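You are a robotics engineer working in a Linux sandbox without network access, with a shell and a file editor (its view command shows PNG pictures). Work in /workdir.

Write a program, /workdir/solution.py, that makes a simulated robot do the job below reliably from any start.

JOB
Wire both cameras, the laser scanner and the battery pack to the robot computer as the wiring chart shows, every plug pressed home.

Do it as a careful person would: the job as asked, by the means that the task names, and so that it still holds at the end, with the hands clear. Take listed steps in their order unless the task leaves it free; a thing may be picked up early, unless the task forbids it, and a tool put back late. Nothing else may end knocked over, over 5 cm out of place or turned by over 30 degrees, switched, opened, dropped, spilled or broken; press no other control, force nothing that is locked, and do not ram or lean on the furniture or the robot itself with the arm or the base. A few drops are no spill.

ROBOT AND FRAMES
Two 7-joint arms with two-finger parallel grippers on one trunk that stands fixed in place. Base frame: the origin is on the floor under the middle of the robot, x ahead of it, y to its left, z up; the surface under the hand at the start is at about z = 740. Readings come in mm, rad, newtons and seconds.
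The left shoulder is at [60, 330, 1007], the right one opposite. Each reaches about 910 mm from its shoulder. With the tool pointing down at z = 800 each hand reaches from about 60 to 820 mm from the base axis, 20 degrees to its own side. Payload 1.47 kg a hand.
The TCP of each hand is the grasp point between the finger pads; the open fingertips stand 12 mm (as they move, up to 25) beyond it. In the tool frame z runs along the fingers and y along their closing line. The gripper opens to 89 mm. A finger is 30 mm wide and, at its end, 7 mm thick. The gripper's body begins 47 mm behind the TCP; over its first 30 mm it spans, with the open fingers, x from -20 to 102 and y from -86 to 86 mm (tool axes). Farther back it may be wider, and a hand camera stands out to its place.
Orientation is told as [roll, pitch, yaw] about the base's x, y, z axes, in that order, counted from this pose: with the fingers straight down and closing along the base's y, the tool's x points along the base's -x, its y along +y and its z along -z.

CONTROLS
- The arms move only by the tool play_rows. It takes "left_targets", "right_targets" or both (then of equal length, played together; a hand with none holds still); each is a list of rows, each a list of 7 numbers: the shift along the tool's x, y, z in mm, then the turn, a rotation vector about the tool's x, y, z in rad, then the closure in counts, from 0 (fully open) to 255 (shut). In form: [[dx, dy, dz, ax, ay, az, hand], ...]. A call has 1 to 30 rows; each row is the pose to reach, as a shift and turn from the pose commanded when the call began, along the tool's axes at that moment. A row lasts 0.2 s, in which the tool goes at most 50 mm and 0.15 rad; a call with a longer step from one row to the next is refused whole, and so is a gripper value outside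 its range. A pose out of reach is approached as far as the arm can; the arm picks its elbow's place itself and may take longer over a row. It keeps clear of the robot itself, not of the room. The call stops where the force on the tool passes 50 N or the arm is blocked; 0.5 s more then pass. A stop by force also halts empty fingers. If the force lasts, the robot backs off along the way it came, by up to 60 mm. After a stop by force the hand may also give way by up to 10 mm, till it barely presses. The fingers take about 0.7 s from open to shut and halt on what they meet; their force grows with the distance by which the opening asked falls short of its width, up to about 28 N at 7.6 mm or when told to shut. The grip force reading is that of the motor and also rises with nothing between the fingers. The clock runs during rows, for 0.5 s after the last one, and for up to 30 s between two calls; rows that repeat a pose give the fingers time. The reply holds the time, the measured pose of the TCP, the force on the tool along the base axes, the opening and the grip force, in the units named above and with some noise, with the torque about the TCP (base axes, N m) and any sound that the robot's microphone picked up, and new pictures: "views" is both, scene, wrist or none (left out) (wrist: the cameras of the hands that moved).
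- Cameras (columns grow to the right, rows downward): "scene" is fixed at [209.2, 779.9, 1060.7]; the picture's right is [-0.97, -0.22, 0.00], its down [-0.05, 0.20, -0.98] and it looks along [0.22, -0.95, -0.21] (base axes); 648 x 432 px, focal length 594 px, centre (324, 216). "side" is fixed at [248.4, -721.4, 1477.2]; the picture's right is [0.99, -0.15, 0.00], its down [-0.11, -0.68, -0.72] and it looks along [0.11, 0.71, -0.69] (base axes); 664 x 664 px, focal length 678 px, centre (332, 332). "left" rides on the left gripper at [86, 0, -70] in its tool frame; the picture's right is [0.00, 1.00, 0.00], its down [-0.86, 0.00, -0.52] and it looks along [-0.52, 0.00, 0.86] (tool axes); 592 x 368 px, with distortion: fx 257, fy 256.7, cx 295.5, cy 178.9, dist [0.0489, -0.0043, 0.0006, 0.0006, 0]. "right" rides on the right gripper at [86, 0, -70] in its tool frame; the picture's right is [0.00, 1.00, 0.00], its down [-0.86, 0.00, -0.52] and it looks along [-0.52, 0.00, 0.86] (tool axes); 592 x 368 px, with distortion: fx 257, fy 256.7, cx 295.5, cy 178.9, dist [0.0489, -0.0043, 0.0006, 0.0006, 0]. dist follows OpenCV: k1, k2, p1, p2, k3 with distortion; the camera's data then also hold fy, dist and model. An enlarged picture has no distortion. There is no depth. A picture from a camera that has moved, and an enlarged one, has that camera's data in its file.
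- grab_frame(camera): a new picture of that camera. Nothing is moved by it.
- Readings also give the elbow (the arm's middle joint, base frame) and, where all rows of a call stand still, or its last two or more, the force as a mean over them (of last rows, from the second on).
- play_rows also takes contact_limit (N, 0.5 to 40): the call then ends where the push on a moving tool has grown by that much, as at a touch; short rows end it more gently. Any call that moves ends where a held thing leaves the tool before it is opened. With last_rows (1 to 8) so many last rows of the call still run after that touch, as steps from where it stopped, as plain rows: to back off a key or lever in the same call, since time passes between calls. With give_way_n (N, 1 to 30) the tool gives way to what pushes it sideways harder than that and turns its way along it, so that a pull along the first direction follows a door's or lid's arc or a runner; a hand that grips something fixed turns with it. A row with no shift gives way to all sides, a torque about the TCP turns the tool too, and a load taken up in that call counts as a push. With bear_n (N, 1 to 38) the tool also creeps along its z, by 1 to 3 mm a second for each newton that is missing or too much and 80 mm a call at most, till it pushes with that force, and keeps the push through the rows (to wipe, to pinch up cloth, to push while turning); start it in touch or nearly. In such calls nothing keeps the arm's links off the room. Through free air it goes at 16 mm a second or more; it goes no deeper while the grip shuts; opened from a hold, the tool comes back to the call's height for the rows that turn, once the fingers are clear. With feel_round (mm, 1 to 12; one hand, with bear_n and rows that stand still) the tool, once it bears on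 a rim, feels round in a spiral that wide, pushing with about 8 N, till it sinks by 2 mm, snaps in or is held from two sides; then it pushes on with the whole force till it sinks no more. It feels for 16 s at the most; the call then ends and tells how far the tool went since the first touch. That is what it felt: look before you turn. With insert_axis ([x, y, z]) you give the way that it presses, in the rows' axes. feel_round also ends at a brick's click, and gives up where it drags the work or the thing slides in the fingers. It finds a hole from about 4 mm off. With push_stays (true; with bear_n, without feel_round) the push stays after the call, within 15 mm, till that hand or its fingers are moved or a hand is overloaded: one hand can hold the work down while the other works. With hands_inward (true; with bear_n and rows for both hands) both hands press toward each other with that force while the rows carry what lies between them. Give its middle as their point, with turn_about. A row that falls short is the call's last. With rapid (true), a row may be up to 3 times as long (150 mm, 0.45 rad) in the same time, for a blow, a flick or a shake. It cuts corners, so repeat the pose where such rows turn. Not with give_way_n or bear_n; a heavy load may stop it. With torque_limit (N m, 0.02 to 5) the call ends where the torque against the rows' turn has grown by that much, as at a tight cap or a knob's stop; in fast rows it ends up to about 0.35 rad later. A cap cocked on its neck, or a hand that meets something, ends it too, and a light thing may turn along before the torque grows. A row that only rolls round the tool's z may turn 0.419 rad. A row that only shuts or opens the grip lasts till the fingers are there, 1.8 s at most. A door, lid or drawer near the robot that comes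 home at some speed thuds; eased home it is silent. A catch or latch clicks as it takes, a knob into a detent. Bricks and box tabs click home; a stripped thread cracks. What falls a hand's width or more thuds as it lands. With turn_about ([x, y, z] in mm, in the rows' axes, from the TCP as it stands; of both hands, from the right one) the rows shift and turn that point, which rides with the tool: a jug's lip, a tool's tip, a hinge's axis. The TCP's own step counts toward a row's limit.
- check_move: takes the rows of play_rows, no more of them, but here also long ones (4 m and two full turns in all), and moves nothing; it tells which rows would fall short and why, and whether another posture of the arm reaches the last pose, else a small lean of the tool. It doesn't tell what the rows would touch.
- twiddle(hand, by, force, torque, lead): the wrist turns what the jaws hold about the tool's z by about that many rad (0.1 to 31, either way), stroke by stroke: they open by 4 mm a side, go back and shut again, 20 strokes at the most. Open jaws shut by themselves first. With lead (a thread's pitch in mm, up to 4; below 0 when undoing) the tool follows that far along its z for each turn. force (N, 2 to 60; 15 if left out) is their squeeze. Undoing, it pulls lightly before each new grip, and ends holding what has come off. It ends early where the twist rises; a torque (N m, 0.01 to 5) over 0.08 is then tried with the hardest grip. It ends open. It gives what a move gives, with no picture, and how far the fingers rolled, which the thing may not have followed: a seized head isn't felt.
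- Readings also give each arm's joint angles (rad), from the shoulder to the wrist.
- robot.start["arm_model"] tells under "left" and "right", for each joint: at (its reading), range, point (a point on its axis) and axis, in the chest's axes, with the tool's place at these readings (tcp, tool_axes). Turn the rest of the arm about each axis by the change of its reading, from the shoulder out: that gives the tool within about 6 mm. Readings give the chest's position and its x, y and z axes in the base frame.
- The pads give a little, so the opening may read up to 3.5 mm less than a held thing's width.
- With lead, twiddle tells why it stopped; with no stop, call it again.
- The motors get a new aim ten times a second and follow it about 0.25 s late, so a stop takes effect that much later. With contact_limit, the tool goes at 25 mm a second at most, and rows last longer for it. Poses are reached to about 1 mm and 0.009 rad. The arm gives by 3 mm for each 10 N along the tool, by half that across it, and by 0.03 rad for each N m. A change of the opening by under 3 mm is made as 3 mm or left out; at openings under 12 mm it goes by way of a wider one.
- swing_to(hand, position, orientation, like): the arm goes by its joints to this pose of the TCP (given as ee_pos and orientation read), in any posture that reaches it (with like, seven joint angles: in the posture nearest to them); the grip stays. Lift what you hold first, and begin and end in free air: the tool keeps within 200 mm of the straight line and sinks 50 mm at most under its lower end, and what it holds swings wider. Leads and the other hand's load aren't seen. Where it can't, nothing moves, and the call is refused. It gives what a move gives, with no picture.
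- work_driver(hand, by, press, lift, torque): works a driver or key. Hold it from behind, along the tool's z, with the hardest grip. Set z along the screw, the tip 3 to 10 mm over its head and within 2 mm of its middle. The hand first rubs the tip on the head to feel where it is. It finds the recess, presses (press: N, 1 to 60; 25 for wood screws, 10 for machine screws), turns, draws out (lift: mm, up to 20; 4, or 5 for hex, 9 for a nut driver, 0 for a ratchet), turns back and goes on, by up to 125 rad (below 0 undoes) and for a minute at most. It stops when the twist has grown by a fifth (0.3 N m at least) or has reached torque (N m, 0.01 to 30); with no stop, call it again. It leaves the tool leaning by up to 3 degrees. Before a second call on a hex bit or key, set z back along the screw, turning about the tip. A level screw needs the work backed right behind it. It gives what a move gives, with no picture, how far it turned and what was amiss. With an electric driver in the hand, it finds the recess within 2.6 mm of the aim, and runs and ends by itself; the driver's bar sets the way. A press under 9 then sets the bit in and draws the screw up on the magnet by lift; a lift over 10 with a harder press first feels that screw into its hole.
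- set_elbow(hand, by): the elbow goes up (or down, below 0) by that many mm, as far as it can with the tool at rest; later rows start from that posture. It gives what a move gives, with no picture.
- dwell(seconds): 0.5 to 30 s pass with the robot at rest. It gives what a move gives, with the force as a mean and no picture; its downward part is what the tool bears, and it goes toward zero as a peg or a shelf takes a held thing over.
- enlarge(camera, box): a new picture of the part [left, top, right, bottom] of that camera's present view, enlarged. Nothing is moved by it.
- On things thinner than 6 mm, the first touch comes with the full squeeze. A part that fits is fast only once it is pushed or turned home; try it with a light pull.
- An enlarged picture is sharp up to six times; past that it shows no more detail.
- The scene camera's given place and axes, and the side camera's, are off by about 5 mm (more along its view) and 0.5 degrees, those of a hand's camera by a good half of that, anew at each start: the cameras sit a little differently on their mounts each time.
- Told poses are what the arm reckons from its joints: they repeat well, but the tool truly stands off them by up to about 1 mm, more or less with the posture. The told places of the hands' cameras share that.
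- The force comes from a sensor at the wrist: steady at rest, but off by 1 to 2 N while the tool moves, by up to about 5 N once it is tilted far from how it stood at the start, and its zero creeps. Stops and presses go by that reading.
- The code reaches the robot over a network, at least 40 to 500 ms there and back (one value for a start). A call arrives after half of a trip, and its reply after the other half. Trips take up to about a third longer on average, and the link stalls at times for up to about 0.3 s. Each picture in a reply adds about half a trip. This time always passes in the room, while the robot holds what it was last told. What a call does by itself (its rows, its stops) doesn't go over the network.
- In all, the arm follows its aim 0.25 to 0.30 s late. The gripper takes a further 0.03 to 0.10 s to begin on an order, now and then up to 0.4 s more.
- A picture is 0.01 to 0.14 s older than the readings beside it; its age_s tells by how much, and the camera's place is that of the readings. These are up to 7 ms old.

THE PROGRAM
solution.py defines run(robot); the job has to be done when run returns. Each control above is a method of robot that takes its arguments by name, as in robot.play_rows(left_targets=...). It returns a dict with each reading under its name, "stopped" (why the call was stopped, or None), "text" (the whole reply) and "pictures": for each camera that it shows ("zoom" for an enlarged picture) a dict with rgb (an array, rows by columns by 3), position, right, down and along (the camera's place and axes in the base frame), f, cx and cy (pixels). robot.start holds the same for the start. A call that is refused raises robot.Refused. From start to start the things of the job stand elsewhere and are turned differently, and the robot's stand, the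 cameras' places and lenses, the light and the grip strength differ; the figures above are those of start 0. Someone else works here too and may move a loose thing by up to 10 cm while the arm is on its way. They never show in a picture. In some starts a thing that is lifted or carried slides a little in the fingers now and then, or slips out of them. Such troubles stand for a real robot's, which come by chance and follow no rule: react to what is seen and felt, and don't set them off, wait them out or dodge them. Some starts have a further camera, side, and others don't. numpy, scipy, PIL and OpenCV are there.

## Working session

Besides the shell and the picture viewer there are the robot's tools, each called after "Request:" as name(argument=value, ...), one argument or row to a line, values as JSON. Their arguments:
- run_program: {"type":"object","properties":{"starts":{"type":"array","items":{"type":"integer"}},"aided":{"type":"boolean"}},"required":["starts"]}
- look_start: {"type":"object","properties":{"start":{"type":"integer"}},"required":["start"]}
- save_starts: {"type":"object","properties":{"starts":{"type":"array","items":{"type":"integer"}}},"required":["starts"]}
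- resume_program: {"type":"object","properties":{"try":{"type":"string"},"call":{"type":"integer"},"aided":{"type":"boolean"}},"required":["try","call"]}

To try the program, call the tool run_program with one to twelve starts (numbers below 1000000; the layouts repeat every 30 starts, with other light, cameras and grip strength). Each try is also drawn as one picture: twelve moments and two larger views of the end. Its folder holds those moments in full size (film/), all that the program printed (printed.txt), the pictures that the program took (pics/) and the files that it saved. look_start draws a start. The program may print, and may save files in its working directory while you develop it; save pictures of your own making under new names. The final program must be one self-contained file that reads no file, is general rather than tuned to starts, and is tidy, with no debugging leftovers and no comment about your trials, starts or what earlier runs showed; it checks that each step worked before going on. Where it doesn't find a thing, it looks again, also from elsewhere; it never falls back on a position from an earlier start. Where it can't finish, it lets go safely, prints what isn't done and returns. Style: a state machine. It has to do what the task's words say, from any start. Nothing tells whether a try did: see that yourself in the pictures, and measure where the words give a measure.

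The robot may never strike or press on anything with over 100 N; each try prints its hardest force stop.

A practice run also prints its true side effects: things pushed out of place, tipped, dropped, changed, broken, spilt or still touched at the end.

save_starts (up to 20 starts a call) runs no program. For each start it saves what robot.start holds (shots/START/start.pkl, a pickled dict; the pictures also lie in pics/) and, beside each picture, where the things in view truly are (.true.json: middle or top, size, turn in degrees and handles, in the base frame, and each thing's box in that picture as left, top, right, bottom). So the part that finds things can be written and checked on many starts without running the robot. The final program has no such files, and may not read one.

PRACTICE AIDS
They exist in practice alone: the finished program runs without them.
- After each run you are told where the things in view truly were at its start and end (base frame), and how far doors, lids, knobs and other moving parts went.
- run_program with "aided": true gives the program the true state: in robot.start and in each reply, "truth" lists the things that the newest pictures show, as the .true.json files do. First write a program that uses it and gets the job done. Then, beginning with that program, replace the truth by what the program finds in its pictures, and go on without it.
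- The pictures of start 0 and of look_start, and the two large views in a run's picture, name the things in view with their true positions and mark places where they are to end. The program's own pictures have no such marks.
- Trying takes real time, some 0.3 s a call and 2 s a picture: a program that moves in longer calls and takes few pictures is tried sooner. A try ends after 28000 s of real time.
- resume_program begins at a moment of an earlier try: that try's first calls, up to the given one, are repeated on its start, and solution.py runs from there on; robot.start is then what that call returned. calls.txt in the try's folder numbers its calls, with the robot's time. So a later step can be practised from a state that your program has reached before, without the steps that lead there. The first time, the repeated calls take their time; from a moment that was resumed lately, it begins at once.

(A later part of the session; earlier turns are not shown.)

```bash
cd /workdir && cat src/j_job.py
```

```text
# ---------------------------------------------------------------- the job

HITCHES_PER_LEAD = 12
MOST_STATES = 2500

# Where the tip is set down to find the hole: toward the hand and across, from where the hole is seen.
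PECKS = ((0, 0), (-1.2, 0), (1.2, 0), (0, -1.1), (0, 1.1),
         (0, 0), (-2.4, 0), (2.4, 0), (-1.2, -1.1), (1.2, 1.1),
         (-1.2, 1.1), (1.2, -1.1), (-3.6, 0), (3.6, 0), (0, -2.2), (0, 2.2))


@dataclass
class Task:
    """One plug on its way into one socket; without a socket, a lead on its way to a better place."""
    lead: Lead
    socket: str
    plug: Pose
    hand: str
    plans: list
    standing: bool = False  # whether the plug's tip is in the socket already
    grasp: Grasp = None
    held: Pose = None       # the plug in the tool's frame
    entry: Entry = None
    hole: np.ndarray = None
    pecks: int = 0


class Job:
    """The state machine: each state is a method that returns the next one, or None at the end."""

    def __init__(self, robot):
        self.hands = Hands(robot)
        self.rig = self.lead = self.task = None
        self.views, self.plugs = [], []  # the latest look over the bench, and this lead's loose plugs in it
        self.home, self.inspected = set(), False
        self.hitches, self.tries, self.presses = Counter(), Counter(), Counter()

    def run(self):
        state = self.locate
        for _ in range(MOST_STATES):
            try:
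                state = state()
            except Hitch as hitch:
                print(f"{state.__name__}: {hitch}")
                self.hitches[self.lead] += 1
                stuck = self.hitches[self.lead] > HITCHES_PER_LEAD + 3
                state = None if stuck or not self.rig else self.recover
            if state is None:
                break
        missing = [name for name in SOCKETS if name not in self.home]
        print("Not done: no plug is home in " + ", ".join(missing) if missing else "All eight plugs are home.")

    # ---- looking

    def view(self, hand, points, margin):
        view = View(self.hands.enlarge(hand, points, margin), self.rig.mount_error(hand))
        tool = self.hands.pose(hand)
        view.covers = [hull(view, tool.apply(box))[1] for box in finger_boxes(self.hands.gap(hand))]
        return view

    def both_views(self, points, margin):
        return [self.view(hand, points, margin) for hand in HANDS]

    def bench_views(self):
        return self.both_views(self.rig.origin + [[x, y, BENCH] for x in (-300, 60) for y in (-300, 290)], 0)

    def sight_sockets(self, hand, names, margin, reach):
        """Look at sockets, to know better where they are; returns the places of those seen."""
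        picture = self.hands.enlarge(hand, [self.rig.socket(name) for name in names], margin)
        return self.rig.learn_sockets(picture, hand, [name for name in names if name not in self.home], reach)

    def standing_plug(self, lead, name, views):
        """The pose of the lead's plug if it stands in the named socket, else None."""
        socket = self.rig.socket(name)
        if not fills(views, lead, socket):
            return None
        return find_standing(self.both_views(socket + 20 * EZ, 36), lead, socket)

    def loose_plugs(self, lead, views):
        """The poses of the lead's plugs that are not home, each with the socket that it stands in, if any."""
        found = [(self.standing_plug(lead, name, views), name) for name in self.free_sockets(lead)]
        found = [(plug, name) for plug, name in found if plug]
        known = [seated(lead, socket).p for socket in self.anchors(lead)] + [plug.p for plug, _ in found]
        for spot in thick_spots(views, lead, self.rig.origin, known):
            if len(known) < 2 and all(np.linalg.norm(spot - place) > 20 for place in known):
                plug = find_plug(self.both_views(spot, 45), lead, spot)
                if plug and all(np.linalg.norm(plug.p - place) > 9 for place in known):
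                    found.append((laid_flat(lead, plug) or plug, None))
                    known.append(plug.p)
        return found

    def measure_hold(self):
        """See how the plug sits in the fingers."""
        task, hands = self.task, self.hands
        self.check_grip()
        view = self.view(task.hand, (hands.pose(task.hand) * task.held).apply([[-24, 0, 0], task.lead.nose]), 8)
        tool = hands.pose(task.hand)
        pose, shares = fit_held(view, task.lead, tool * task.held, tool, hands.gap(task.hand))
        if shares[0] < 0.45:
            raise Hitch(f"the {task.lead.name} plug is not seen in the hand")
        task.held = tool.inverse() * pose

    def check_grip(self):
        if self.hands.gap(self.task.hand) < 8:
            raise Hitch(f"the {self.lead.name} plug is not in the hand")

    # ---- planning

    def free_sockets(self, lead):
        return [name for name in (lead.port, lead.device) if name not in self.home]

    def anchors(self, lead):
        return [self.rig.socket(name) for name in (lead.port, lead.device) if name in self.home]

    def leash(self):
        """A place, and how far from it the tool may go with this lead's plug."""
        anchors = self.anchors(self.lead)
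        return (anchors[0] + 38 * EZ, 0.8 * self.lead.length + 30) if anchors else (self.rig.origin, np.inf)

    def ground(self, views=()):
        """The height map, with the other loose leads in it as the views show them."""
        ground = Ground(self.rig.origin if self.rig else WORK_MIDDLE, self.home)
        for view in views:
            ground.add_cords(view, [lead for lead in LEADS if lead is not self.lead and self.free_sockets(lead)])
        return ground

    def plan_task(self):
        """The next of this lead's loose plugs and how to take it; None if there is no way."""
        lead, ground = self.lead, self.ground(self.views)
        pairs = [(0, plug, name, True) for plug, name in self.plugs if name]
        if not pairs:
            pairs = [(trailing_cost(lead, [other for other, _ in self.plugs if other is not plug], name, self.rig),
                      plug, name, False) for plug, _ in self.plugs for name in self.free_sockets(lead)]
        best, task = np.inf, None
        for cost, plug, name, standing in sorted(pairs, key=lambda pair: pair[0]):
            options = grasps(lead, plug, ground) if cost + 4 < best else []
            options = fit_for(lead, plug, options, self.rig.socket(name), ground)
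            for hand in HANDS:
                varied = [replace(g, cost=g.cost + 3 * self.tries[name, hand, g.style[0]]) for g in options]
                plans = Planner(self.hands, hand, ground).grasp_plans(varied, self.leash())
                if plans and cost + plans[0].cost < best:
                    best, task = cost + plans[0].cost, Task(lead, name, plug, hand, plans, standing)
        return task

    def plan_fetch(self, views):
        """A spot by which to take this lead to a better place; None if there is no way."""
        lead, origin, ground = self.lead, self.rig.origin, self.ground(self.views)
        anchor = (self.anchors(lead) or [origin + SOCKETS[lead.port][0]])[0]
        spots = [(plug.nudged(np.array([-back, 0, 0, 0, 0, 0])), natural_reach(lead) - back)
                 for plug, name in self.plugs if not name for back in (0, 21)]
        spots += [(spot, np.clip(np.linalg.norm(spot.p - anchor), 110, natural_reach(lead)))
                  for spot in cord_spots(views, lead, origin, anchor) if np.linalg.norm(spot.p - anchor) > 70]
        for spot, reach in spots:
            options = pinches(spot, anchor, reach, ground)
            found = {hand: Planner(self.hands, hand, ground).grasp_plans(options, self.leash()) for hand in HANDS}
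            tasks = [Task(lead, None, spot, hand, plans) for hand, plans in found.items() if plans]
            if tasks:
                return min(tasks, key=lambda task: task.plans[0].cost)
        return None

    # ---- moving

    def follow(self, hand, plans):
        """Swing the arm by the first of the plans that the robot accepts; returns that plan's option."""
        start = self.hands.joints(hand)
        for plan in plans[:4]:
            try:
                self.hands.swing(hand, plan.postures)
                return plan.option
            except Hitch:
                if np.abs(self.hands.joints(hand) - start).max() > 0.05:
                    raise
        raise Hitch(f"the {hand} arm finds no way")

    def go(self, hand, options, leash=None):
        """Swing the arm to the first place of the option that it reaches best."""
        return self.follow(hand, Planner(self.hands, hand, self.ground()).plans(options, leash))

    def watch(self, hand):
        stand = watch_stand(self.rig.origin, hand)
        if np.linalg.norm(self.hands.pose(hand).p - stand.tool.p) > 25:
            self.go(hand, [stand])

    def aim(self, height):
        """The tool's pose that holds the plug so far above its seat."""
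        task = self.task
        return seated(task.lead, task.hole + height * EZ, task.entry.heading) * task.held.inverse()

    def next_peck(self):
        """The offset from the hole at which to try next."""
        task, away = self.task, self.task.entry.away()
        task.pecks += 1
        if task.pecks > len(PECKS):
            raise Hitch(f"the {task.lead.name} plug does not go into {task.socket}")
        return np.array(PECKS[task.pecks - 1]) @ [away, np.cross(EZ, away)]

    def height(self):
        """How far the plug in the hand stands above its seat."""
        task = self.task
        return (self.hands.pose(task.hand) * task.held).p[2] - seated(task.lead, task.hole).p[2]

    def in_hole(self):
        task = self.task
        off = (self.hands.pose(task.hand) * task.held).apply(task.lead.nose) - task.hole
        return np.hypot(*off[:2]) < 6 and off[2] < -2.5

    # ---- states

    def locate(self):
        """Find the rig; if the first pictures do not show it, look from other places."""
        origin = find_rig(self.hands.lenses.values())
        for shift in ([0, 0, 0], [-60, 70, 0], [60, -70, 0]):
            if origin is None:
                for hand in HANDS:
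                    self.go(hand, [watch_stand(WORK_MIDDLE + shift, hand, 100)])
                pictures = [self.hands.enlarge(hand, WORK_MIDDLE + BENCH * EZ, 220) for hand in HANDS]
                origin = find_rig([View(picture) for picture in pictures])
        if origin is None:
            raise Hitch("the rig is not in sight")
        self.rig = Rig(origin)
        return self.calibrate

    def calibrate(self):
        """Look at the sockets and at the fingertips, which tells how the cameras really sit."""
        hands, rig = self.hands, self.rig
        for hand in HANDS:
            hands.open_to(hand, SHOW_GAP)
            self.watch(hand)
        for hand in HANDS:
            self.sight_sockets(hand, SOCKETS, 30, 15)
        for hand in HANDS:
            self.go(hand, [Stand(looking(rig.origin + [x, SIDE[hand] * y, 960], rig.origin + [-70, 0, BENCH], -EX))
                           for x in (-110, -70) for y in (-30, 20, 70)])
            for _ in range(4):
                picture = hands.enlarge(hand, hands.pose(hand).apply(SHOWN_CORNERS), 12)
                if rig.learn_fingers(picture, hand, hands.pose(hand), SHOWN_CORNERS):
                    break
                hands.move(hand, hands.pose(hand).shifted([-12, 9 * SIDE[hand], 0]))
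            self.sight_sockets(hand, [lead.port for lead in LEADS], 20, 9)
            self.watch(hand)
        return self.choose

    def choose(self):
        """Look over the bench and settle on the next plug: a lead begun comes first, then one on top."""
        self.lead = self.task = None
        loose = [lead for lead in LEADS if self.free_sockets(lead) and self.hitches[lead] < HITCHES_PER_LEAD]
        if "pop" in self.hands.sounds or not (loose or self.inspected):
            return self.inspect
        if not loose:
            return None
        self.views, self.inspected = self.bench_views(), False

        def rank(lead):
            covers = sum(lies_under(view, lead, other, self.rig.origin)
                         for other in loose if other is not lead for view in self.views)
            return self.hitches[lead] // 4, not self.anchors(lead), covers

        for self.lead in sorted(loose, key=rank):
            self.plugs = self.loose_plugs(self.lead, self.views)
            self.task = self.plan_task()
            if self.task or self.anchors(self.lead):
                break
        return self.approach if self.task else self.search

    def inspect(self):
        """See that the plugs which snapped home are home still."""
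        views, doubts = self.bench_views(), {}
        for lead in LEADS:
            for name in self.home & {lead.port, lead.device}:
                socket, plug = self.rig.socket(name), self.standing_plug(lead, name, views)
                unseen = 1.5 if fills(views, lead, socket) else 9
                doubts[name] = plug.p[2] - seated(lead, socket).p[2] if plug else unseen
        worst = max(doubts.values()) if doubts and "pop" in self.hands.sounds else np.inf
        self.home -= {name for name, doubt in doubts.items() if doubt >= min(worst, 2) and self.presses[name] < 4}
        self.hands.sounds.discard("pop")
        self.inspected = True
        return self.choose

    def search(self):
        """Look at a lead from other places; if no plug of it can be taken, plan to lay it out better."""
        self.hitches[self.lead] += 1
        for hand in HANDS:
            self.go(hand, search_stands(self.rig.origin, hand))
        views = self.bench_views()
        self.plugs = max(self.loose_plugs(self.lead, views), self.plugs, key=len)
        for hand in HANDS:
            self.watch(hand)
        self.task = self.plan_task() or self.plan_fetch(views + self.views)
        if not self.task:
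            raise Hitch(f"the {self.lead.name} lead cannot be taken anywhere")
        return self.approach if self.task.socket else self.fetch

    def fetch(self):
        """Pinch a lead that lies badly and lift it."""
        task, hands = self.task, self.hands
        hands.open_to(task.hand, PINCH_GAP)
        task.grasp = grasp = self.follow(task.hand, task.plans)
        hands.move(task.hand, grasp.tool.shifted(32 * grasp.back), grasp.tool.shifted(12 * grasp.back))
        hands.slide(task.hand, grasp.tool, stride=3, contact_limit=5)
        hands.shut(task.hand)
        if hands.gap(task.hand) < 1.5:
            raise Hitch(f"the fingers did not shut on the {task.lead.name} lead")
        hands.slide(task.hand, Pose(grasp.path()[3], grasp.tool.R), stride=12, contact_limit=7)
        return self.lay_down

    def approach(self):
        """Bring the hand close over the plug and look at it once more."""
        task, hands = self.task, self.hands
        lead, hand = task.lead, task.hand
        hands.open_to(hand, task.plans[0].option.gap)
        planned = self.follow(hand, task.plans)
        self.tries[task.socket, hand, planned.style[0]] += 1
        hands.move(hand, Pose(planned.path()[1], planned.tool.R))
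        close = self.view(hand, task.plug.p, 36)
        plug, shares = fit_near(close, lead, task.plug)
        if shares[0] < 0.6:
            raise Hitch(f"the {lead.name} plug is no longer where it was")

        def change(grasp):
            return angle_between(grasp.tool.R, planned.tool.R)

        options = [grasp for grasp in grasps(lead, plug, self.ground([close])) if change(grasp) < 0.5]
        if not options:
            raise Hitch(f"there is no room to take the {lead.name} plug from here")
        task.plug, task.grasp = plug, min(options, key=lambda grasp: grasp.cost + (change(grasp) / 0.1) ** 2)
        return self.take

    def take(self):
        """Lower the fingers round the plug, shut them and lift it, unless it stands in its socket."""
        task, hands = self.task, self.hands
        lead, hand, grasp = task.lead, task.hand, task.grasp
        hands.sounds.discard("snap")
        hands.move(hand, grasp.tool.shifted(28 * grasp.back), grasp.tool.shifted(14 * grasp.back))
        if hands.slide(hand, grasp.tool, stride=3, contact_limit=6) > 3.5:
            raise Hitch(f"the fingers met something over the {lead.name} plug")
        task.held, task.hole = squared(lead, hands.pose(hand).inverse() * task.plug), self.rig.socket(task.socket)
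        hands.shut(hand)
        self.check_grip()
        if task.standing:
            task.entry = Entry(np.arctan2(task.plug.R[0, 1], -task.plug.R[1, 1]), hands.pose(hand), 0)
            return self.press
        hands.move(hand, grasp.tool.shifted(10 * EZ), Pose(grasp.path()[3], grasp.tool.R), stride=16)
        self.measure_hold()
        return self.carry

    def carry(self):
        """Turn the plug nose down, bring it over its socket and look at that."""
        task = self.task
        task.entry = self.go(task.hand, entries(task.lead, task.held, task.hole, self.ground()), self.leash())
        self.hands.move(task.hand, self.aim(45))
        seen = self.sight_sockets(task.hand, [task.socket], 18, 4)
        task.hole = np.array([*seen.get(task.socket, task.hole)[:2], self.rig.socket(task.socket)[2]])
        return self.align

    def align(self):
        """Bring the plug near its socket and see how it sits in the hand now."""
        task, hands = self.task, self.hands
        hands.move(task.hand, self.aim(task.lead.depth + 16))
        self.measure_hold()
        if angle_between(self.aim(0).R, hands.pose(task.hand).R) > 0.45:
            self.next_peck()
            return self.carry
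        hands.move(task.hand, self.aim(task.lead.depth + 10), stride=5)
        return self.probe

    def probe(self):
        """Set the plug's tip just over the next place where the hole may be."""
        task = self.task
        self.hands.move(task.hand, self.aim(task.lead.depth + 2.5).shifted(self.next_peck()), stride=4)
        return self.press

    def press(self):
        """Push the plug down step by step, giving way to the side, till it snaps home or goes no farther."""
        task, hands = self.task, self.hands
        at_rest, drift, step = hands.force(task.hand), -0.6 * task.entry.away(), -6 * EZ
        for _ in range(16):
            before = self.height()
            hands.slide(task.hand, hands.aims[task.hand].shifted(step), stride=2)
            push, height = hands.force(task.hand) - at_rest, self.height()
            if "snap" in hands.sounds:
                return self.release
            self.check_grip()
            if push[2] > 8 and before - height < 0.55 and height > task.lead.depth - 3:
                return self.back_out
            if push[2] > 30 or height < -2.5 or hands.readings["stopped"]:
                break
            drift += 0.2 * push * [1, 1, 0]
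            step = np.clip(drift + 0.25 * push * [1, 1, 0], -2, 2) - 2.5 * EZ
        hands.slide(task.hand, hands.pose(task.hand))
        self.measure_hold()
        return self.release if self.in_hole() else self.back_out

    def back_out(self):
        """Lift a plug that stands on the rim; now and then it is lined up anew."""
        task, hands = self.task, self.hands
        rise = max(task.lead.depth + 2.5 - self.height(), 2.5)
        hands.move(task.hand, hands.pose(task.hand).shifted(rise * EZ), stride=5)
        return self.align if task.pecks % 5 == 0 or rise > 5.5 else self.probe

    def release(self):
        """Let go of the plug in its socket and draw the hand away."""
        task, hands = self.task, self.hands
        gap = span(task.lead, task.held.R, EY) + 5
        task.held, task.entry.tool = None, hands.pose(task.hand)
        self.presses[task.socket] += 1
        hands.slide(task.hand, task.entry.tool)
        hands.open_to(task.hand, gap)
        if "snap" in hands.sounds or self.presses[task.socket] >= 4:
            self.home.add(task.socket)
        aside, above = (Pose(place, task.entry.tool.R) for place in task.entry.path()[3:])
        hands.move(task.hand, aside, above, stride=14)
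        if task.socket not in self.home:
            raise Hitch(f"the {task.lead.name} plug did not snap home in {task.socket}")
        self.watch(task.hand)
        return self.choose

    def lay_down(self):
        """Put what is in the hand on the bench: a plug where it was taken, a lead where it is to lie."""
        task, hands = self.task, self.hands
        task.held = None
        options = task.grasp.onward if not task.socket else [Rest(task.grasp.tool.shifted(2 * EZ))]
        if not task.socket or np.linalg.norm(hands.pose(task.hand).p - task.grasp.tool.p) > 20:
            rest = self.go(task.hand, options, self.leash())
            hands.move(task.hand, rest.tool.shifted(25 * EZ))
            hands.slide(task.hand, rest.tool, stride=5, contact_limit=5)
        return self.withdraw

    def recover(self):
        """After a hitch: leave a plug that is in its socket there, and lay down one that is not."""
        task = self.task
        if not (task and task.held and self.hands.gap(task.hand) > 8):
            return self.withdraw
        return self.release if task.entry and self.in_hole() else self.lay_down

    def withdraw(self):
        """Let go, lift the hands clear and go back to look over the bench."""
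        task, hands = self.task, self.hands
        if task:
            hands.open_to(task.hand, max(hands.gap(task.hand) + 4, 24))
        for hand in HANDS:
            pose = hands.pose(hand)
            if pose.p[2] < TRAVEL_LEVEL + 60:
                back = -30 * pose.R[:, 2] + 10 * EZ
                hands.slide(hand, pose.shifted(back), pose.shifted(back + max(TRAVEL_LEVEL - pose.p[2], 20) * EZ))
            self.watch(hand)
        return self.choose


def run(robot):
    Job(robot).run()
```

```bash
cd /workdir && cat src/d_hand.py src/e_rig.py src/h_hands.py
```

```text
# ---------------------------------------------------------------- the hand

HAND_CAMERA = Pose([86, 0, -70], turn([0, -0.543, 0]) @ turn([0, 0, np.pi / 2]))
FINGER_WIDTH, FINGER_END = 30.0, 24.6
SHOW_GAP = 36.0
SHOWN_CORNERS = np.array([[15, 25.05, 23.2], [15, -25.05, 23.2]])  # of the fingers, at that opening


def looking(place, target, down):
    """The tool's pose that puts its camera at a place, aimed at a target."""
    along = unit(np.asarray(target, float) - place)
    right = unit(np.cross(down, along))
    return Pose(place, np.stack([right, np.cross(along, right), along], 1)) * HAND_CAMERA.inverse()


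def box_skin(low, high, step):
    """Points on the faces of a box."""
    sides = [np.linspace(a, b, int(np.ceil((b - a) / step)) + 1) for a, b in zip(low, high)]
    points = np.stack(np.meshgrid(*sides), -1).reshape(-1, 3)
    return points[((points == low) | (points == high)).any(1)]


def finger_boxes(gap):
    """The corners of the two fingers' ends."""
    return [np.array(list(itertools.product((-15, 15), (side * gap / 2, side * (gap / 2 + 7)), (-12, FINGER_END))))
            for side in (1, -1)]


@functools.cache
def hand_skin(gap):
    """Points on the hand with its fingers so far open, and the room that each is to be left."""
    inner = gap / 2
    finger = [box_skin((-15, max(inner - 4, 0), -12), (15, inner + 7, FINGER_END), 5),
              box_skin((-10, inner + 7, -22), (10, inner + 16, 13), 7)]
    finger += [box_skin((-9, inner + y, z - 14), (9, inner + y + 10, z), 9)
               for y, z in ((12, -20), (22, -28), (32, -35), (42, -42))]
    fingers = np.vstack(finger + [part * [1, -1, 1] for part in finger])
    rest = np.vstack([box_skin((-33, -50, -170), (33, 50, -50), 14), box_skin((-60, -22, -124), (-37, 22, -87), 12),
                      box_skin((76, -14, -104), (112, 14, -70), 12)])
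    return np.vstack([fingers, rest]), np.concatenate([np.zeros(len(fingers)), np.full(len(rest), 6.0)])


# ---------------------------------------------------------------- the rig

BENCH = 740.0
WORK_MIDDLE = np.array([550.0, 0.0, 0.0])

# Half sizes (x, y) of the holes and how round their corners are.
HOLES = {"usb": (2.85, 6.6, 0.0), "net": (4.6, 6.35, 0.0), "barrel": (3.15, 3.15, 3.15)}
RIM = 0.8

# Each socket: its place from the middle of the computer's row of ports, its
# kind, and how light the top round it is (0 is the hole, 1 the rim).
SOCKETS = {
    "LEFT": ((14, 205, 788), "usb", 2.0),
    "LASER": ((-14, 128, 778), "net", 0.3),
    "CAM A": ((0, 54, 788), "usb", 0.1),
    "CAM B": ((0, 18, 788), "usb", 0.1),
    "NET": ((0, -18, 788), "net", 0.1),
    "12 V": ((0, -54, 788), "barrel", 0.1),
    "BATT": ((-10, -128, 782), "barrel", 0.4),
    "RIGHT": ((14, -205, 788), "usb", 2.0),
}


def socket_scores(view, name, place, reach, step):
    """How much the picture looks like that socket at each level offset from a place."""
    _, kind, top = SOCKETS[name]
    half_x, half_y, corner = HOLES[kind]
    xs, ys = (step * np.arange(-n, n + 1) for n in (int((half_x + 3) / step), int((half_y + 3) / step)))
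    beyond = np.abs(level_grid(xs, ys, 0)[..., :2]) - [half_x - corner, half_y - corner]
    outside = np.linalg.norm(np.maximum(beyond, 0), axis=2) + np.minimum(beyond.max(2), 0) - corner
    pattern = np.clip(outside / step + 0.5, 0, 1) + (top - 1) * np.clip((outside - RIM) / step + 0.5, 0, 1)
    to_mm = np.linalg.inv(view.project(place + np.eye(3)[:2]) - view.project(place))
    blur = np.minimum(np.hypot(1.1 * np.linalg.norm(to_mm, axis=0), 0.15), 3.0) / step
    pattern = cv2.GaussianBlur(pattern.astype(np.float32), (0, 0), sigmaX=blur[1], sigmaY=blur[0])

    n = int(reach / step)
    xs, ys = (step * np.arange(-n - len(v) // 2, n + len(v) // 2 + 1) for v in (xs, ys))
    pixels = view.project(level_grid(place[0] + xs, place[1] + ys, place[2]))
    patch = sample(view.rgb.mean(2).astype(np.float32), pixels)
    patch += np.random.default_rng(0).normal(0, 0.7, patch.shape).astype(np.float32)
    scores = cv2.matchTemplate(patch, pattern, cv2.TM_CCOEFF_NORMED)
    unseen = cv2.matchTemplate(np.float32(~view.shows(pixels)), np.ones_like(pattern), cv2.TM_CCORR)
    return np.where(unseen < 0.5, scores, 0)


def peak(scores):
    """The best offset from the middle of a score map, in its steps, and the score."""
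    i, j = np.unravel_index(scores.argmax(), scores.shape)
    at = np.array([i, j], float)
    if not (0 < i < scores.shape[0] - 1 and 0 < j < scores.shape[1] - 1):
        return at * 0, 0.0
    for axis, (a, b, c) in enumerate((scores[i - 1:i + 2, j], scores[i, j - 1:j + 2])):
        at[axis] += 0.5 * (a - c) / min(a - 2 * b + c, -1e-9)
    return at - (np.array(scores.shape) - 1) / 2, float(scores[i, j])


def spot_socket(view, name, place, reach):
    """The pixel of a socket that is expected near a place, or None."""
    if not view.shows(view.project(place), 5) or view.scale(place) < 0:
        return None
    step = float(np.clip(0.8 / view.scale(place), 0.15, 0.4))
    offset, score = peak(socket_scores(view, name, place, reach, step))
    return view.project(place + [*(offset * step), 0]) if score > 0.72 else None


def spot_fingertip(view, tool, corner):
    """The pixel of a finger's outer corner, given in the tool's frame, against the bench; or None."""
    step, outward = 0.1, np.sign(corner[1])
    axes = np.array([[0, outward, 0], [0, 0, 1]])
    offsets = level_grid(*2 * [step * np.arange(-110, 111)], 0)[..., :2]
    rgb = sample(view.rgb.astype(np.float32), view.project(tool.apply(corner + offsets @ axes)))
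    dark, bright = np.percentile(rgb.max(2), [3, 80])
    light = np.maximum(rgb.max(2), 3 * np.ptp(rgb, axis=2))
    patch = np.clip((light - dark) / (bright - dark + 1), 0.35, 0.7).astype(np.float32)
    patch += np.random.default_rng(0).normal(0, 0.01, patch.shape).astype(np.float32)
    pattern = np.clip(offsets[80:-80, 80:-80].max(2) / 0.3 + 0.5, 0, 1).astype(np.float32)
    offset, score = peak(cv2.matchTemplate(patch, pattern, cv2.TM_CCOEFF_NORMED))
    return view.project(tool.apply(corner + step * offset @ axes)) if score > 0.85 else None


def find_rig(views):
    """The rig's origin, from the pattern of all its sockets; None if that is not plain."""
    step, total = 0.7, 0
    for view in views:
        scores = 0
        for name, (place, _, _) in SOCKETS.items():
            likeness = np.maximum(socket_scores(view, name, WORK_MIDDLE + place, 230, step), 0)
            scores += cv2.dilate(likeness ** 3, np.ones((5, 5)))
        total += cv2.dilate(scores, np.ones((21, 21)))
    offset, score = peak(cv2.GaussianBlur(total, (0, 0), 5))
    return WORK_MIDDLE + [*(offset * step), 0] if score > 4.5 else None


class Rig:
    """Where the rig stands and how the hand cameras sit, from all sockets and fingertips seen so far."""

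    def __init__(self, origin):
        self.first = origin
        self.values = np.zeros(15)
        self.sightings = []

    @property
    def origin(self):
        return self.first + self.values[:3]

    def socket(self, name):
        return self.origin + SOCKETS[name][0]

    def mount_error(self, hand):
        values = self.values[3:].reshape(2, 6)[HANDS.index(hand)]
        return Pose(values[:3], turn(values[3:]))

    def learn_sockets(self, picture, hand, names, reach):
        """Take in those of the named sockets that the picture shows.

        Returns for each the place on its line of sight that is nearest to where it should be.
        """
        told, view = View(picture), View(picture, self.mount_error(hand))
        pixels = {name: spot_socket(view, name, self.socket(name), reach) for name in names}
        pixels = {name: pixel for name, pixel in pixels.items() if pixel is not None}
        for name, pixel in pixels.items():
            doubt = np.hypot(0.25 / view.scale(self.socket(name)), 0.4)
            self.add(hand, told, pixel, self.first + SOCKETS[name][0], told.camera.R, doubt)
        self.adjust()
        view = View(picture, self.mount_error(hand))
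        rays = {name: view.rays(pixel) for name, pixel in pixels.items()}
        return {name: view.camera.p + ray * ((self.socket(name) - view.camera.p) @ ray) for name, ray in rays.items()}

    def learn_fingers(self, picture, hand, tool, corners):
        """Take in the fingers' corners, given in the tool's frame; returns whether the picture shows them."""
        told, view = View(picture), View(picture, self.mount_error(hand))
        pixels = [spot_fingertip(view, tool, corner) for corner in corners]
        if any(pixel is None for pixel in pixels):
            return False
        for corner, pixel in zip(corners, pixels):
            self.add(hand, told, pixel, tool.apply(corner), np.zeros((3, 3)), 0.1)
        self.adjust()
        return True

    def add(self, hand, told, pixel, place, moves_with_rig, doubt):
        ray = told.rays(pixel) @ told.camera.R
        self.sightings.append((HANDS.index(hand), told.camera.inverse().apply(place), moves_with_rig, ray, doubt))

    def adjust(self):
        if not self.sightings:
            return
        hands, places, axes, rays, doubts = (np.array(v) for v in zip(*self.sightings))
        spread = np.array([30, 30, 1.0] + 2 * [1.6, 1.6, 3.5, 0.004, 0.004, 0.004])

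        def misses(values):
            mounts = values[3:].reshape(2, 6)[hands]
            seen = Rotation.from_rotvec(-mounts[:, 3:]).apply(places + values[:3] @ axes - mounts[:, :3])
            miss = np.cross(seen, rays) / doubts[:, None]
            miss /= (1 + axes.any((1, 2))[:, None] * (miss ** 2).sum(1, keepdims=True) / 6) ** 0.4
            return np.concatenate([miss.ravel(), values / spread])

        self.values = least_squares(misses, self.values, x_scale=spread, max_nfev=60).x

# ---------------------------------------------------------------- driving the robot

# Postures with the hand high and in the clear, by way of which an arm can go round.
HUBS = np.array([[1.1, 0, 0, 1.9, 0, 0.8, 0], [1.1, 0, 0, 1.9, 1.6, 0.3, -1.6], [1.1, 0, 0, 1.9, -1.6, 0.3, 1.6]])


class Hitch(Exception):
    """A step did not work out; the message says how."""


class Hands:
    """The robot's two hands and their cameras."""

    def __init__(self, robot):
        self.robot, self.readings, self.poses = robot, {}, {}
        self.read(robot.start)
        self.aims = dict(self.poses)  # the commanded poses, from which rows count
        self.arms = {hand: Arm(robot.start, hand) for hand in HANDS}
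        self.counts = dict.fromkeys(HANDS, 0)
        self.hubs = {hand: [self.joints(hand), *HUBS] for hand in HANDS}
        self.lenses = {hand: View(robot.start["pictures"][hand]) for hand in HANDS}
        self.mounts = {hand: self.pose(hand).inverse() * self.lenses[hand].camera for hand in HANDS}
        self.unsettled, self.sounds = set(), set()

    def read(self, reply):
        self.readings.update(reply)
        for hand in HANDS:
            if hand + "_ee_pos" in reply:
                orientation = Rotation.from_euler("xyz", reply[hand + "_orientation"]).as_matrix()
                self.poses[hand] = Pose(reply[hand + "_ee_pos"], orientation @ TOOL_DOWN)

    def call(self, control, **arguments):
        try:
            reply = getattr(self.robot, control)(**arguments)
        except self.robot.Refused as refusal:
            raise Hitch(f"{control} was refused: {refusal}") from None
        self.read(reply)
        self.sounds.update(re.findall(r"\w+", " ".join(re.findall(r"heard:(.*)", reply["text"]))))
        return reply

    def pose(self, hand):
        return self.poses[hand]

    def joints(self, hand):
        return np.array(self.readings[hand + "_joint angles"])

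    def gap(self, hand):
        return self.readings[hand + "_finger_gap"]

    def force(self, hand):
        return np.array(self.readings[hand + "_contact_force"])

    def rows(self, hand, steps, **options):
        targets = [[*map(float, step), self.counts[hand]] for step in steps]
        reply = self.call("play_rows", **{hand + "_targets": targets}, **options)
        self.aims[hand] = self.pose(hand) if reply["stopped"] else self.aims[hand].nudged(np.array(steps[-1]))
        self.unsettled.clear()
        return reply

    def open_to(self, hand, gap):
        self.counts[hand] = int(np.clip(round((88.8 - gap) / 0.349), 0, 255))
        self.rows(hand, np.zeros((1, 6)))

    def shut(self, hand):
        self.counts[hand] = 255
        self.rows(hand, np.zeros((3, 6)))

    def slide(self, hand, *poses, stride=22.0, **options):
        """Go in straight lines through the poses; returns how far from the last the tool ends."""
        start, before, steps = self.aims[hand].inverse(), self.aims[hand], []
        for pose in poses:
            count = int(max(np.linalg.norm(pose.p - before.p) / stride, angle_between(pose.R, before.R) / 0.09)) + 1
            for k in range(1, count + 1):
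                step = start * before.toward(pose, k / count)
                steps.append([*step.p, *turn_vector(step.R)])
            before = pose
        self.rows(hand, steps[:29] + steps[:29][-1:], **options)
        return np.linalg.norm(self.pose(hand).p - before.p)

    def move(self, hand, *poses, **options):
        """Like slide, through what is to be free air."""
        miss = self.slide(hand, *poses, **options)
        if miss > 2.5 and not self.readings["stopped"]:
            self.aims[hand] = self.pose(hand)
            miss = self.slide(hand, poses[-1], **options)
        if miss > 6:
            raise Hitch(f"the {hand} hand ended {miss:.0f} mm short ({self.readings['stopped']})")

    def swing(self, hand, postures):
        for joints in postures:
            (p,), (R,), _, _ = self.arms[hand].forward(joints[None])
            orientation = Rotation.from_matrix(R @ TOOL_DOWN).as_euler("xyz")
            reply = self.call("swing_to", hand=hand, position=p.tolist(), orientation=orientation.tolist(),
                              like=joints.tolist())
            self.aims[hand] = self.pose(hand) if reply["stopped"] else Pose(p, R)
            self.unsettled.add(hand)
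            if reply["stopped"] or np.linalg.norm(self.pose(hand).p - p) > 15:
                raise Hitch(f"the {hand} arm's swing was cut short ({reply['stopped']})")

    def enlarge(self, hand, points, margin):
        """A picture from the hand's camera, at rest, of the points and a margin in mm round them."""
        if hand in self.unsettled:
            self.call("dwell", seconds=0.5)
            self.unsettled.clear()
        lens, points = self.lenses[hand], np.atleast_2d(points)
        lens.camera = self.pose(hand) * self.mounts[hand]
        pixels = np.clip(lens.project(points), 0, lens.size)
        half = np.ptp(pixels, axis=0) / 2 + margin * abs(lens.scale(points.mean(0)))
        half = lens.size * np.clip((half / lens.size).max(), 1 / 12, 1 / 2)
        middle = np.clip((pixels.max(0) + pixels.min(0)) / 2, half, lens.size - half)
        box = [int(round(v)) for v in (*(middle - half), *(middle + half))]
        picture = self.call("enlarge", camera=hand, box=box)["pictures"]["zoom"]
        return dict(picture, position=lens.camera.p, **dict(zip(("right", "down", "along"), lens.camera.R.T)))
```

```bash
cd /workdir && cat src/f_plug.py
```

```text
# ---------------------------------------------------------------- plugs in pictures
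# A plug's frame: x toward its tip, y across its width, z through its thickness.

def rounded_box(middle, half, radius):
    """Points whose hull is a box with rounded edges."""
    steps = np.array(np.meshgrid(*3 * [[-1, -0.45, 0, 0.45, 1]])).reshape(3, -1).T
    ways = unit(steps[np.abs(steps).max(1) == 1])
    corners = np.array(np.meshgrid(*3 * [[-1, 1]])).reshape(3, -1).T
    return np.vstack([middle + c * (np.array(half) - radius) + radius * ways[(ways * c >= 0).all(1)]
                      for c in corners])


def cone(x0, r0, x1, r1):
    angles = np.linspace(0, 2 * np.pi, 16, endpoint=False)
    return np.array([[x, r * np.cos(a), r * np.sin(a)] for x, r in ((x0, r0), (x1, r1)) for a in angles])


class Lead:
    """One lead: its colour, the shape of its two plugs and the sockets that it joins."""

    def __init__(self, name, port, device, length, hue, tint, body, rounding, tip):
        self.name, self.port, self.device, self.length = name, port, device, length
        self.hue, self.tint = hue, np.array(tint, np.float32)
        self.half = np.array(body) / 2
        self.rounding = rounding
        self.keyless = SOCKETS[port][1] == "barrel"
        self.depth = tip[0]
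        self.nose = np.array([self.half[0] + self.depth, 0, 0])
        self.body = rounded_box(np.zeros(3), self.half, rounding)
        self.tip = rounded_box(self.nose - [self.depth / 2, 0, 0], np.array(tip) / 2, 0.5)
        self.boot = cone(-self.half[0], 3.85, -self.half[0] - 10, 2.7)
        self.stub = cone(-self.half[0] - 9, 2.3, -self.half[0] - 18, 2.3)

    def layers(self, view):
        """The picture's mask of this colour, and how strongly each pixel is tinted with it."""
        if self.name not in view.colours:
            rgb = cv2.GaussianBlur(view.rgb.astype(np.float32), (0, 0), 0.7)
            hue, saturation, value = cv2.split(cv2.cvtColor(rgb, cv2.COLOR_RGB2HSV))
            mask = np.abs((hue - self.hue[0] + 180) % 360 - 180) < self.hue[1]
            mask &= (saturation > 0.36) & (saturation * value > 9)
            view.colours[self.name] = mask.astype(np.float32), (rgb @ self.tint) * 200 / (value + 100)
        return view.colours[self.name]


LEADS = (
    Lead("red", "12 V", "BATT", 245, (356, 13), (1, -1, 0), (27.5, 11.6, 11.6), 3.8, (10, 5.5, 5.5)),
    Lead("green", "NET", "LASER", 285, (135, 22), (0, 1, -1), (28, 17, 12), 1.6, (13, 12, 8)),
    Lead("orange", "CAM B", "LEFT", 325, (23, 13), (1, 0, -1), (28, 17, 10), 1.6, (9, 12, 4.5)),
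    Lead("purple", "CAM A", "RIGHT", 365, (264, 20), (0, -1, 1), (28, 17, 10), 1.6, (9, 12, 4.5)),
)
THICK = 4.2  # more than a cord's or a boot's radius, less than a plug's


def hull(view, points):
    """The points that make the outline of a convex part, in order, and their pixels."""
    pixels = view.project(points)
    order = cv2.convexHull(pixels.astype(np.float32), returnPoints=False)[:, 0]
    return points[order], pixels[order]


def within(polygon, pixels, margin):
    edges = np.roll(polygon, -1, 0) - polygon
    normals = unit(edges[:, ::-1] * [1, -1] + 1e-12)
    return (((pixels[:, None] - polygon) * normals).sum(2) < margin).all(1)


def outline(view, lead, pose):
    """Points along the free outline of a plug's coloured parts, and their normals in the picture."""
    body, boot, tip, stub = (hull(view, pose.apply(part)) for part in (lead.body, lead.boot, lead.tip, lead.stub))
    from_ahead = (view.camera.p - pose.p) @ pose.R[:, 0] > lead.half[0]
    scale = view.scale(pose.p)
    points, normals = [], []
    for (corners, pixels), covers in ((body, [boot, stub] + [tip] * int(from_ahead)), (boot, [body, stub])):
        edges = np.roll(pixels, -1, 0) - pixels
        run = np.concatenate([[0], np.cumsum(np.linalg.norm(edges, axis=1))])
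        stations = np.arange(0, run[-1], scale)
        k = np.searchsorted(run, stations, "right") - 1
        share = ((stations - run[k]) / (run[k + 1] - run[k]))[:, None]
        at = pixels[k] + share * edges[k]
        free = view.shows(at, 3)
        for cover in [part[1] for part in covers] + view.covers:
            free &= ~within(cover, at, 0.4 * scale)
        points.append((corners[k] + share * (np.roll(corners, -1, 0) - corners)[k])[free])
        normals.append(unit(edges[k][:, ::-1] * [1, -1])[free])
    return np.vstack(points), np.vstack(normals)


def edge_offsets(view, lead, points, normals, reach):
    """How far outward, in mm, the colour's edge lies from each outline point; nan where none is."""
    mask, tint = lead.layers(view)
    scale = view.scale(points.mean(0))
    steps = np.arange(-int(2 * reach * scale) - 8, int(2 * reach * scale) + 9) / 2
    pixels = view.project(points)[:, None] + steps[:, None] * normals[:, None]
    inside, level = sample(mask, pixels), sample(tint, pixels)
    fall = level[:, 4:-8] - level[:, 8:-4]
    ends = (inside[:, :-12] > 0.5) & (inside[:, 12:] < 0.5)
    steps = steps[6:-6]
    crest = np.zeros(fall.shape, bool)
    crest[:, 1:-1] = (fall[:, 1:-1] >= fall[:, :-2]) & (fall[:, 1:-1] > fall[:, 2:])
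    merit = np.where(ends & crest, fall / (1 + (steps / (reach * scale)) ** 2), 0)
    rows, k = np.arange(len(points)), np.clip(merit.argmax(1), 1, len(steps) - 2)
    a, b, c = fall[rows, k - 1], fall[rows, k], fall[rows, k + 1]
    found = steps[k] + 0.25 * (a - c) / np.minimum(a - 2 * b + c, -1e-6)
    return np.where(merit.max(1) > 2, found / scale, np.nan)


def even_share(weight, doubt):
    """How much of an even offset all round the outline is to be put down to blur and shade."""
    total = weight @ weight + 1e-9
    return (1 - 1 / np.sqrt(1 + total * doubt ** 2)) / total


def fit_plug(views, lead, pose, reaches=(5, 4, 3, 2, 1.5, 1, 1), holds=None):
    """Move a plug's pose till its outline meets the colour's edges in all views.

    holds(pose) may give further misses, each in units of its own doubt.  Returns the
    pose and, for each view, the share of the outline that has an edge on it.
    """
    nudges = np.diag([0.1, 0.1, 0.1, 0.005, 0.005, 0.005])
    shares = np.zeros(len(views))
    for reach in reaches:
        slopes, misses = [np.diag([0.3, 0.3, 0.3, 4, 4, 4])], [np.zeros(6)]
        for n, view in enumerate(views):
            points, normals = outline(view, lead, pose) if view.scale(pose.p) > 0 else ([], [])
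            shares[n] = 0
            if len(points) < 20:
                continue
            offsets = edge_offsets(view, lead, points, normals, reach)
            scale, found = view.scale(pose.p), np.isfinite(offsets)
            doubt = np.hypot(0.8 / scale, 0.1)
            shares[n] = np.exp(-0.5 * (offsets[found] / (doubt + 0.15)) ** 2).sum() / len(points)
            local, normals, offsets = pose.inverse().apply(points[found]), normals[found], offsets[found]
            weight = 0.35 / doubt / np.hypot(1, offsets / max(reach / 3, doubt)) ** 1.5
            moved = np.array([view.project(pose.nudged(nudge).apply(local)) for nudge in nudges])
            slope = ((moved - view.project(points[found])) * normals).sum(2).T / scale / nudges.diagonal()
            rows = np.column_stack([slope, offsets]) * weight[:, None]
            rows -= np.outer(weight, weight @ rows) * even_share(weight, doubt)
            slopes.append(rows[:, :6])
            misses.append(rows[:, 6])
        if holds:
            miss = holds(pose)
            slopes.append(np.array([holds(pose.nudged(n)) - miss for n in nudges]).T / nudges.diagonal())
            misses.append(-miss)
        pose = pose.nudged(np.linalg.lstsq(np.vstack(slopes), np.concatenate(misses), rcond=None)[0])
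    return pose, shares


def rolled(pose, angle):
    return pose.nudged(np.array([0, 0, 0, angle, 0, 0]))


def pointing(way):
    """The orientation of a plug that points that way and lies as flat as it can."""
    across = unit(np.cross(EZ, way) + [0, 1e-6, 0])
    return np.stack([way, across, np.cross(way, across)], 1)


def lying(lead):
    """A hold for fit_plug that keeps a plug down on the bench."""
    return lambda pose: np.array([(pose.apply(lead.body)[:, 2].min() - BENCH) / 1.5, pose.R[2, 0] / 0.2])


def staying(plug, place_doubts, turn_doubts):
    """A hold for fit_plug that keeps a plug near a pose; the doubts are along and about its own axes."""
    back = plug.inverse()
    return lambda pose: np.concatenate([back.apply(pose.p) / place_doubts, turn_vector(back.R @ pose.R) / turn_doubts])


def laid_flat(lead, plug):
    """The plug's pose laid exactly on the bench, or None if it does not lie on its broad side there."""
    tipped = not lead.keyless and abs(plug.R[2, 1]) > 0.2
    if tipped or abs(plug.R[2, 0]) > 0.08 or plug.p[2] > BENCH + lead.half[2] + 1.5:
        return None
    return Pose([*plug.p[:2], BENCH + lead.half[2]], pointing(unit(plug.R[:, 0] * [1, 1, 0])))


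def space_grid(low, high, step):
    return np.stack(np.meshgrid(*(np.arange(a, b + 1, step) for a, b in zip(low, high))), -1).reshape(-1, 3)


def girth_map(view, lead):
    """For each pixel: its distance from the edge of the lead's colour."""
    return cv2.distanceTransform(np.uint8(lead.layers(view)[0]), cv2.DIST_L2, 5)


def girths(views, maps, points):
    """For each view: half the width, in mm, of the colour where the points appear."""
    return np.array([sample(m, view.project(points)) / view.scale(points) for view, m in zip(views, maps)])


def thick_spots(views, lead, origin, known):
    """Places where the lead's colour is thicker than its cord, apart from known ones."""
    maps = [girth_map(view, lead) for view in views]

    def erase(place):
        for view, girth in zip(views, maps):
            cv2.circle(girth, tuple(int(v) for v in view.project(place)), int(21 * view.scale(place)), 0, -1)

    for place in known:
        erase(place)
    spots = []
    in_space = space_grid(origin + [-340, -305, BENCH + 5], origin + [80, 330, BENCH + 110], 4)
    on_bench = space_grid(origin + [-340, -305, BENCH + 6], origin + [-45, 330, BENCH + 6], 2)
    for grid, agreed in ((in_space, np.min), (on_bench, np.max)):
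        grid = grid[agreed(girths(views, maps, grid), 0) > THICK]
        for _ in range(3 if len(grid) else 0):
            thickness = agreed(girths(views, maps, grid), 0)
            if thickness.max() > THICK:
                spots.append(grid[thickness.argmax()])
                erase(spots[-1])
    return spots


def find_plug(views, lead, near):
    """The pose of the plug that close views show near a place, or None."""
    grid = space_grid(near - 16, near + 16, 2)
    grid = grid[grid[:, 2] > BENCH + 3]
    views = [view for view in views if girths([view], [girth_map(view, lead)], grid).max() > THICK]
    if not views:
        return None
    maps = [girth_map(view, lead) for view in views]
    ways = unit(np.random.default_rng(0).normal(size=(900, 3)))
    if len(views) == 1:
        grid, ways = grid[grid[:, 2] < BENCH + 9], unit(ways * [1, 1, 0.1])
    thickness = girths(views, maps, grid).min(0) if len(grid) else np.zeros(1)
    if thickness.max() < 0.8 * THICK:
        return None
    middle = grid[thickness > 0.75 * thickness.max()].mean(0)
    stations = np.array([-30, -26, -22, -18, -12, -6, 6, 11, 21, 25])
    along = np.minimum(girths(views, maps, middle + stations[:, None, None] * ways), 2.5).sum(0)
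    merits = np.where(stations < 20, 1, -1) @ along
    best, level = ways[merits.argmax()], ways[(merits - 99 * (np.abs(ways[:, 2]) > 0.15)).argmax()]
    holds = lying(lead) if len(views) == 1 else None
    found = None
    for way in (best, level, -level, -best):
        for roll in np.radians([0] if lead.keyless else [0, 45, 90, 135]):
            pose, shares = fit_plug(views, lead, rolled(Pose(middle, pointing(way)), roll), holds=holds)
            if found is None or shares.sum() > found[1].sum():
                found = pose, shares
            if found[1].min() > 0.88:
                return found[0]
    return found[0] if found[1].max() > 0.8 or found[1].min() > 0.6 else None


def cord_spots(views, lead, origin, anchor):
    """Poses along the lead where nearly all views agree on it, the farthest from the anchor first."""
    points = space_grid(origin + [-340, -300, BENCH + 3], origin + [80, 330, BENCH + 70], 2)
    lacks = np.zeros(len(points), int)
    for view in views:
        lacks += sample(lead.layers(view)[0], view.project(points)) < 0.5
        points, lacks = points[lacks < 2], lacks[lacks < 2]
        if not len(points):
            return []
    spots = []
    for point in points[np.argsort(40 * lacks - np.linalg.norm(points - anchor, axis=1))]:
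        apart = np.linalg.norm(points - point, axis=1)
        if len(spots) < 8 and (apart < 11).sum() > 15 and all(np.linalg.norm(point - s.p) > 18 for s in spots):
            near, weights = points[apart < 11], 5.0 ** -lacks[apart < 11]
            middle = np.average(near, 0, weights)
            way = np.linalg.eigh(np.cov(near.T, aweights=weights))[1][:, -1]
            spots.append(Pose(middle, pointing(way if way @ (middle - anchor) > 0 else -way)))
    return spots


def lies_under(view, lead, other, origin):
    """Whether the other lead cuts this one in two on the bench in front of the rig."""
    bench = np.zeros(view.rgb.shape[:2], np.uint8)
    corners = origin + [[x, y, BENCH] for x, y in ((-340, -285), (-45, -285), (-45, 300), (-340, 300))]
    cv2.fillConvexPoly(bench, np.int32(view.project(corners)), 1)
    _, labels, sizes, _ = cv2.connectedComponentsWithStats(np.uint8(lead.layers(view)[0]) * bench)
    cord = cv2.morphologyEx(other.layers(view)[0], cv2.MORPH_OPEN, np.ones((2, 2)))
    touched = np.unique(labels[cv2.dilate(cord, np.ones((9, 9))) > 0])
    return (sizes[touched[touched > 0], cv2.CC_STAT_AREA] > 30).sum() > 1


def seated(lead, socket, heading=0.0):
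    """The pose of a plug that is home in the socket at that place."""
    return Pose(socket + lead.half[0] * EZ, turn(heading * EZ) @ [[0, 0, -1], [0, -1, 0], [-1, 0, 0]])


def fills(views, lead, socket):
    """Whether any of the views shows something as thick as a plug, in the lead's colour, over the socket."""
    column = socket + np.arange(10, 25)[:, None] * EZ
    return girths(views, [girth_map(view, lead) for view in views], column).max() > 0.8 * THICK


def find_standing(views, lead, socket):
    """The pose of the lead's plug if the views show it standing in the socket, home or not; else None."""
    fits = [fit_plug(views, lead, seated(lead, socket + height * EZ, heading))
            for height in (0, lead.depth / 2) for heading in ((0, np.pi / 4) if lead.keyless else (0,))]
    plug, shares = max(fits, key=lambda fit: fit[1].sum())
    off = plug.apply(lead.nose) - socket
    stands = np.hypot(*off[:2]) < 4 and -lead.depth - 4 < off[2] < -1.5 and plug.R[2, 0] < -0.95
    return plug if stands and shares.mean() > 0.5 else None


def fit_near(view, lead, plug):
    """Correct a plug's pose, known from afar, by one close view."""
    flat = laid_flat(lead, plug)
    holds = staying(flat, [4, 4, 0.1], [0.01, 0.005, 0.1]) if flat else staying(plug, [1.5] * 3, [0.06, 0.03, 0.05])
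    return fit_plug([view], lead, flat or plug, holds=holds)


def span(lead, R, way):
    """How wide a plug is along a way."""
    return 11.8 if lead.keyless else 2 * np.abs(way @ R) @ lead.half


def squared(lead, held):
    """A plug's pose in the tool's frame once the fingers have shut on two of its sides."""
    way = unit(held.R[:, 0] * [1, 0, 1])
    flat = np.stack([way, EY, np.cross(way, EY)], 1)
    quarters = [flat @ turn(k * np.pi / 2 * EX) for k in range(4)]
    return Pose(held.p * [1, 0, 1], min(quarters, key=lambda R: angle_between(R, held.R)))


def fit_held(view, lead, before, tool, gap):
    """The pose of a plug in the fingers, from the hand's own camera and from how it sat before."""
    closing = tool.R[:, 1]
    stays = staying(before, [2.5, 1.2, 1.2], [0.3, 0.035, 0.035])

    def holds(pose):
        return np.array([(pose.p - tool.p) @ closing / 0.4, pose.R[:, 0] @ closing / 0.02,
                         (span(lead, pose.R, closing) - gap) / 0.5, *stays(pose)])

    return fit_plug([view], lead, before, holds=holds)
```

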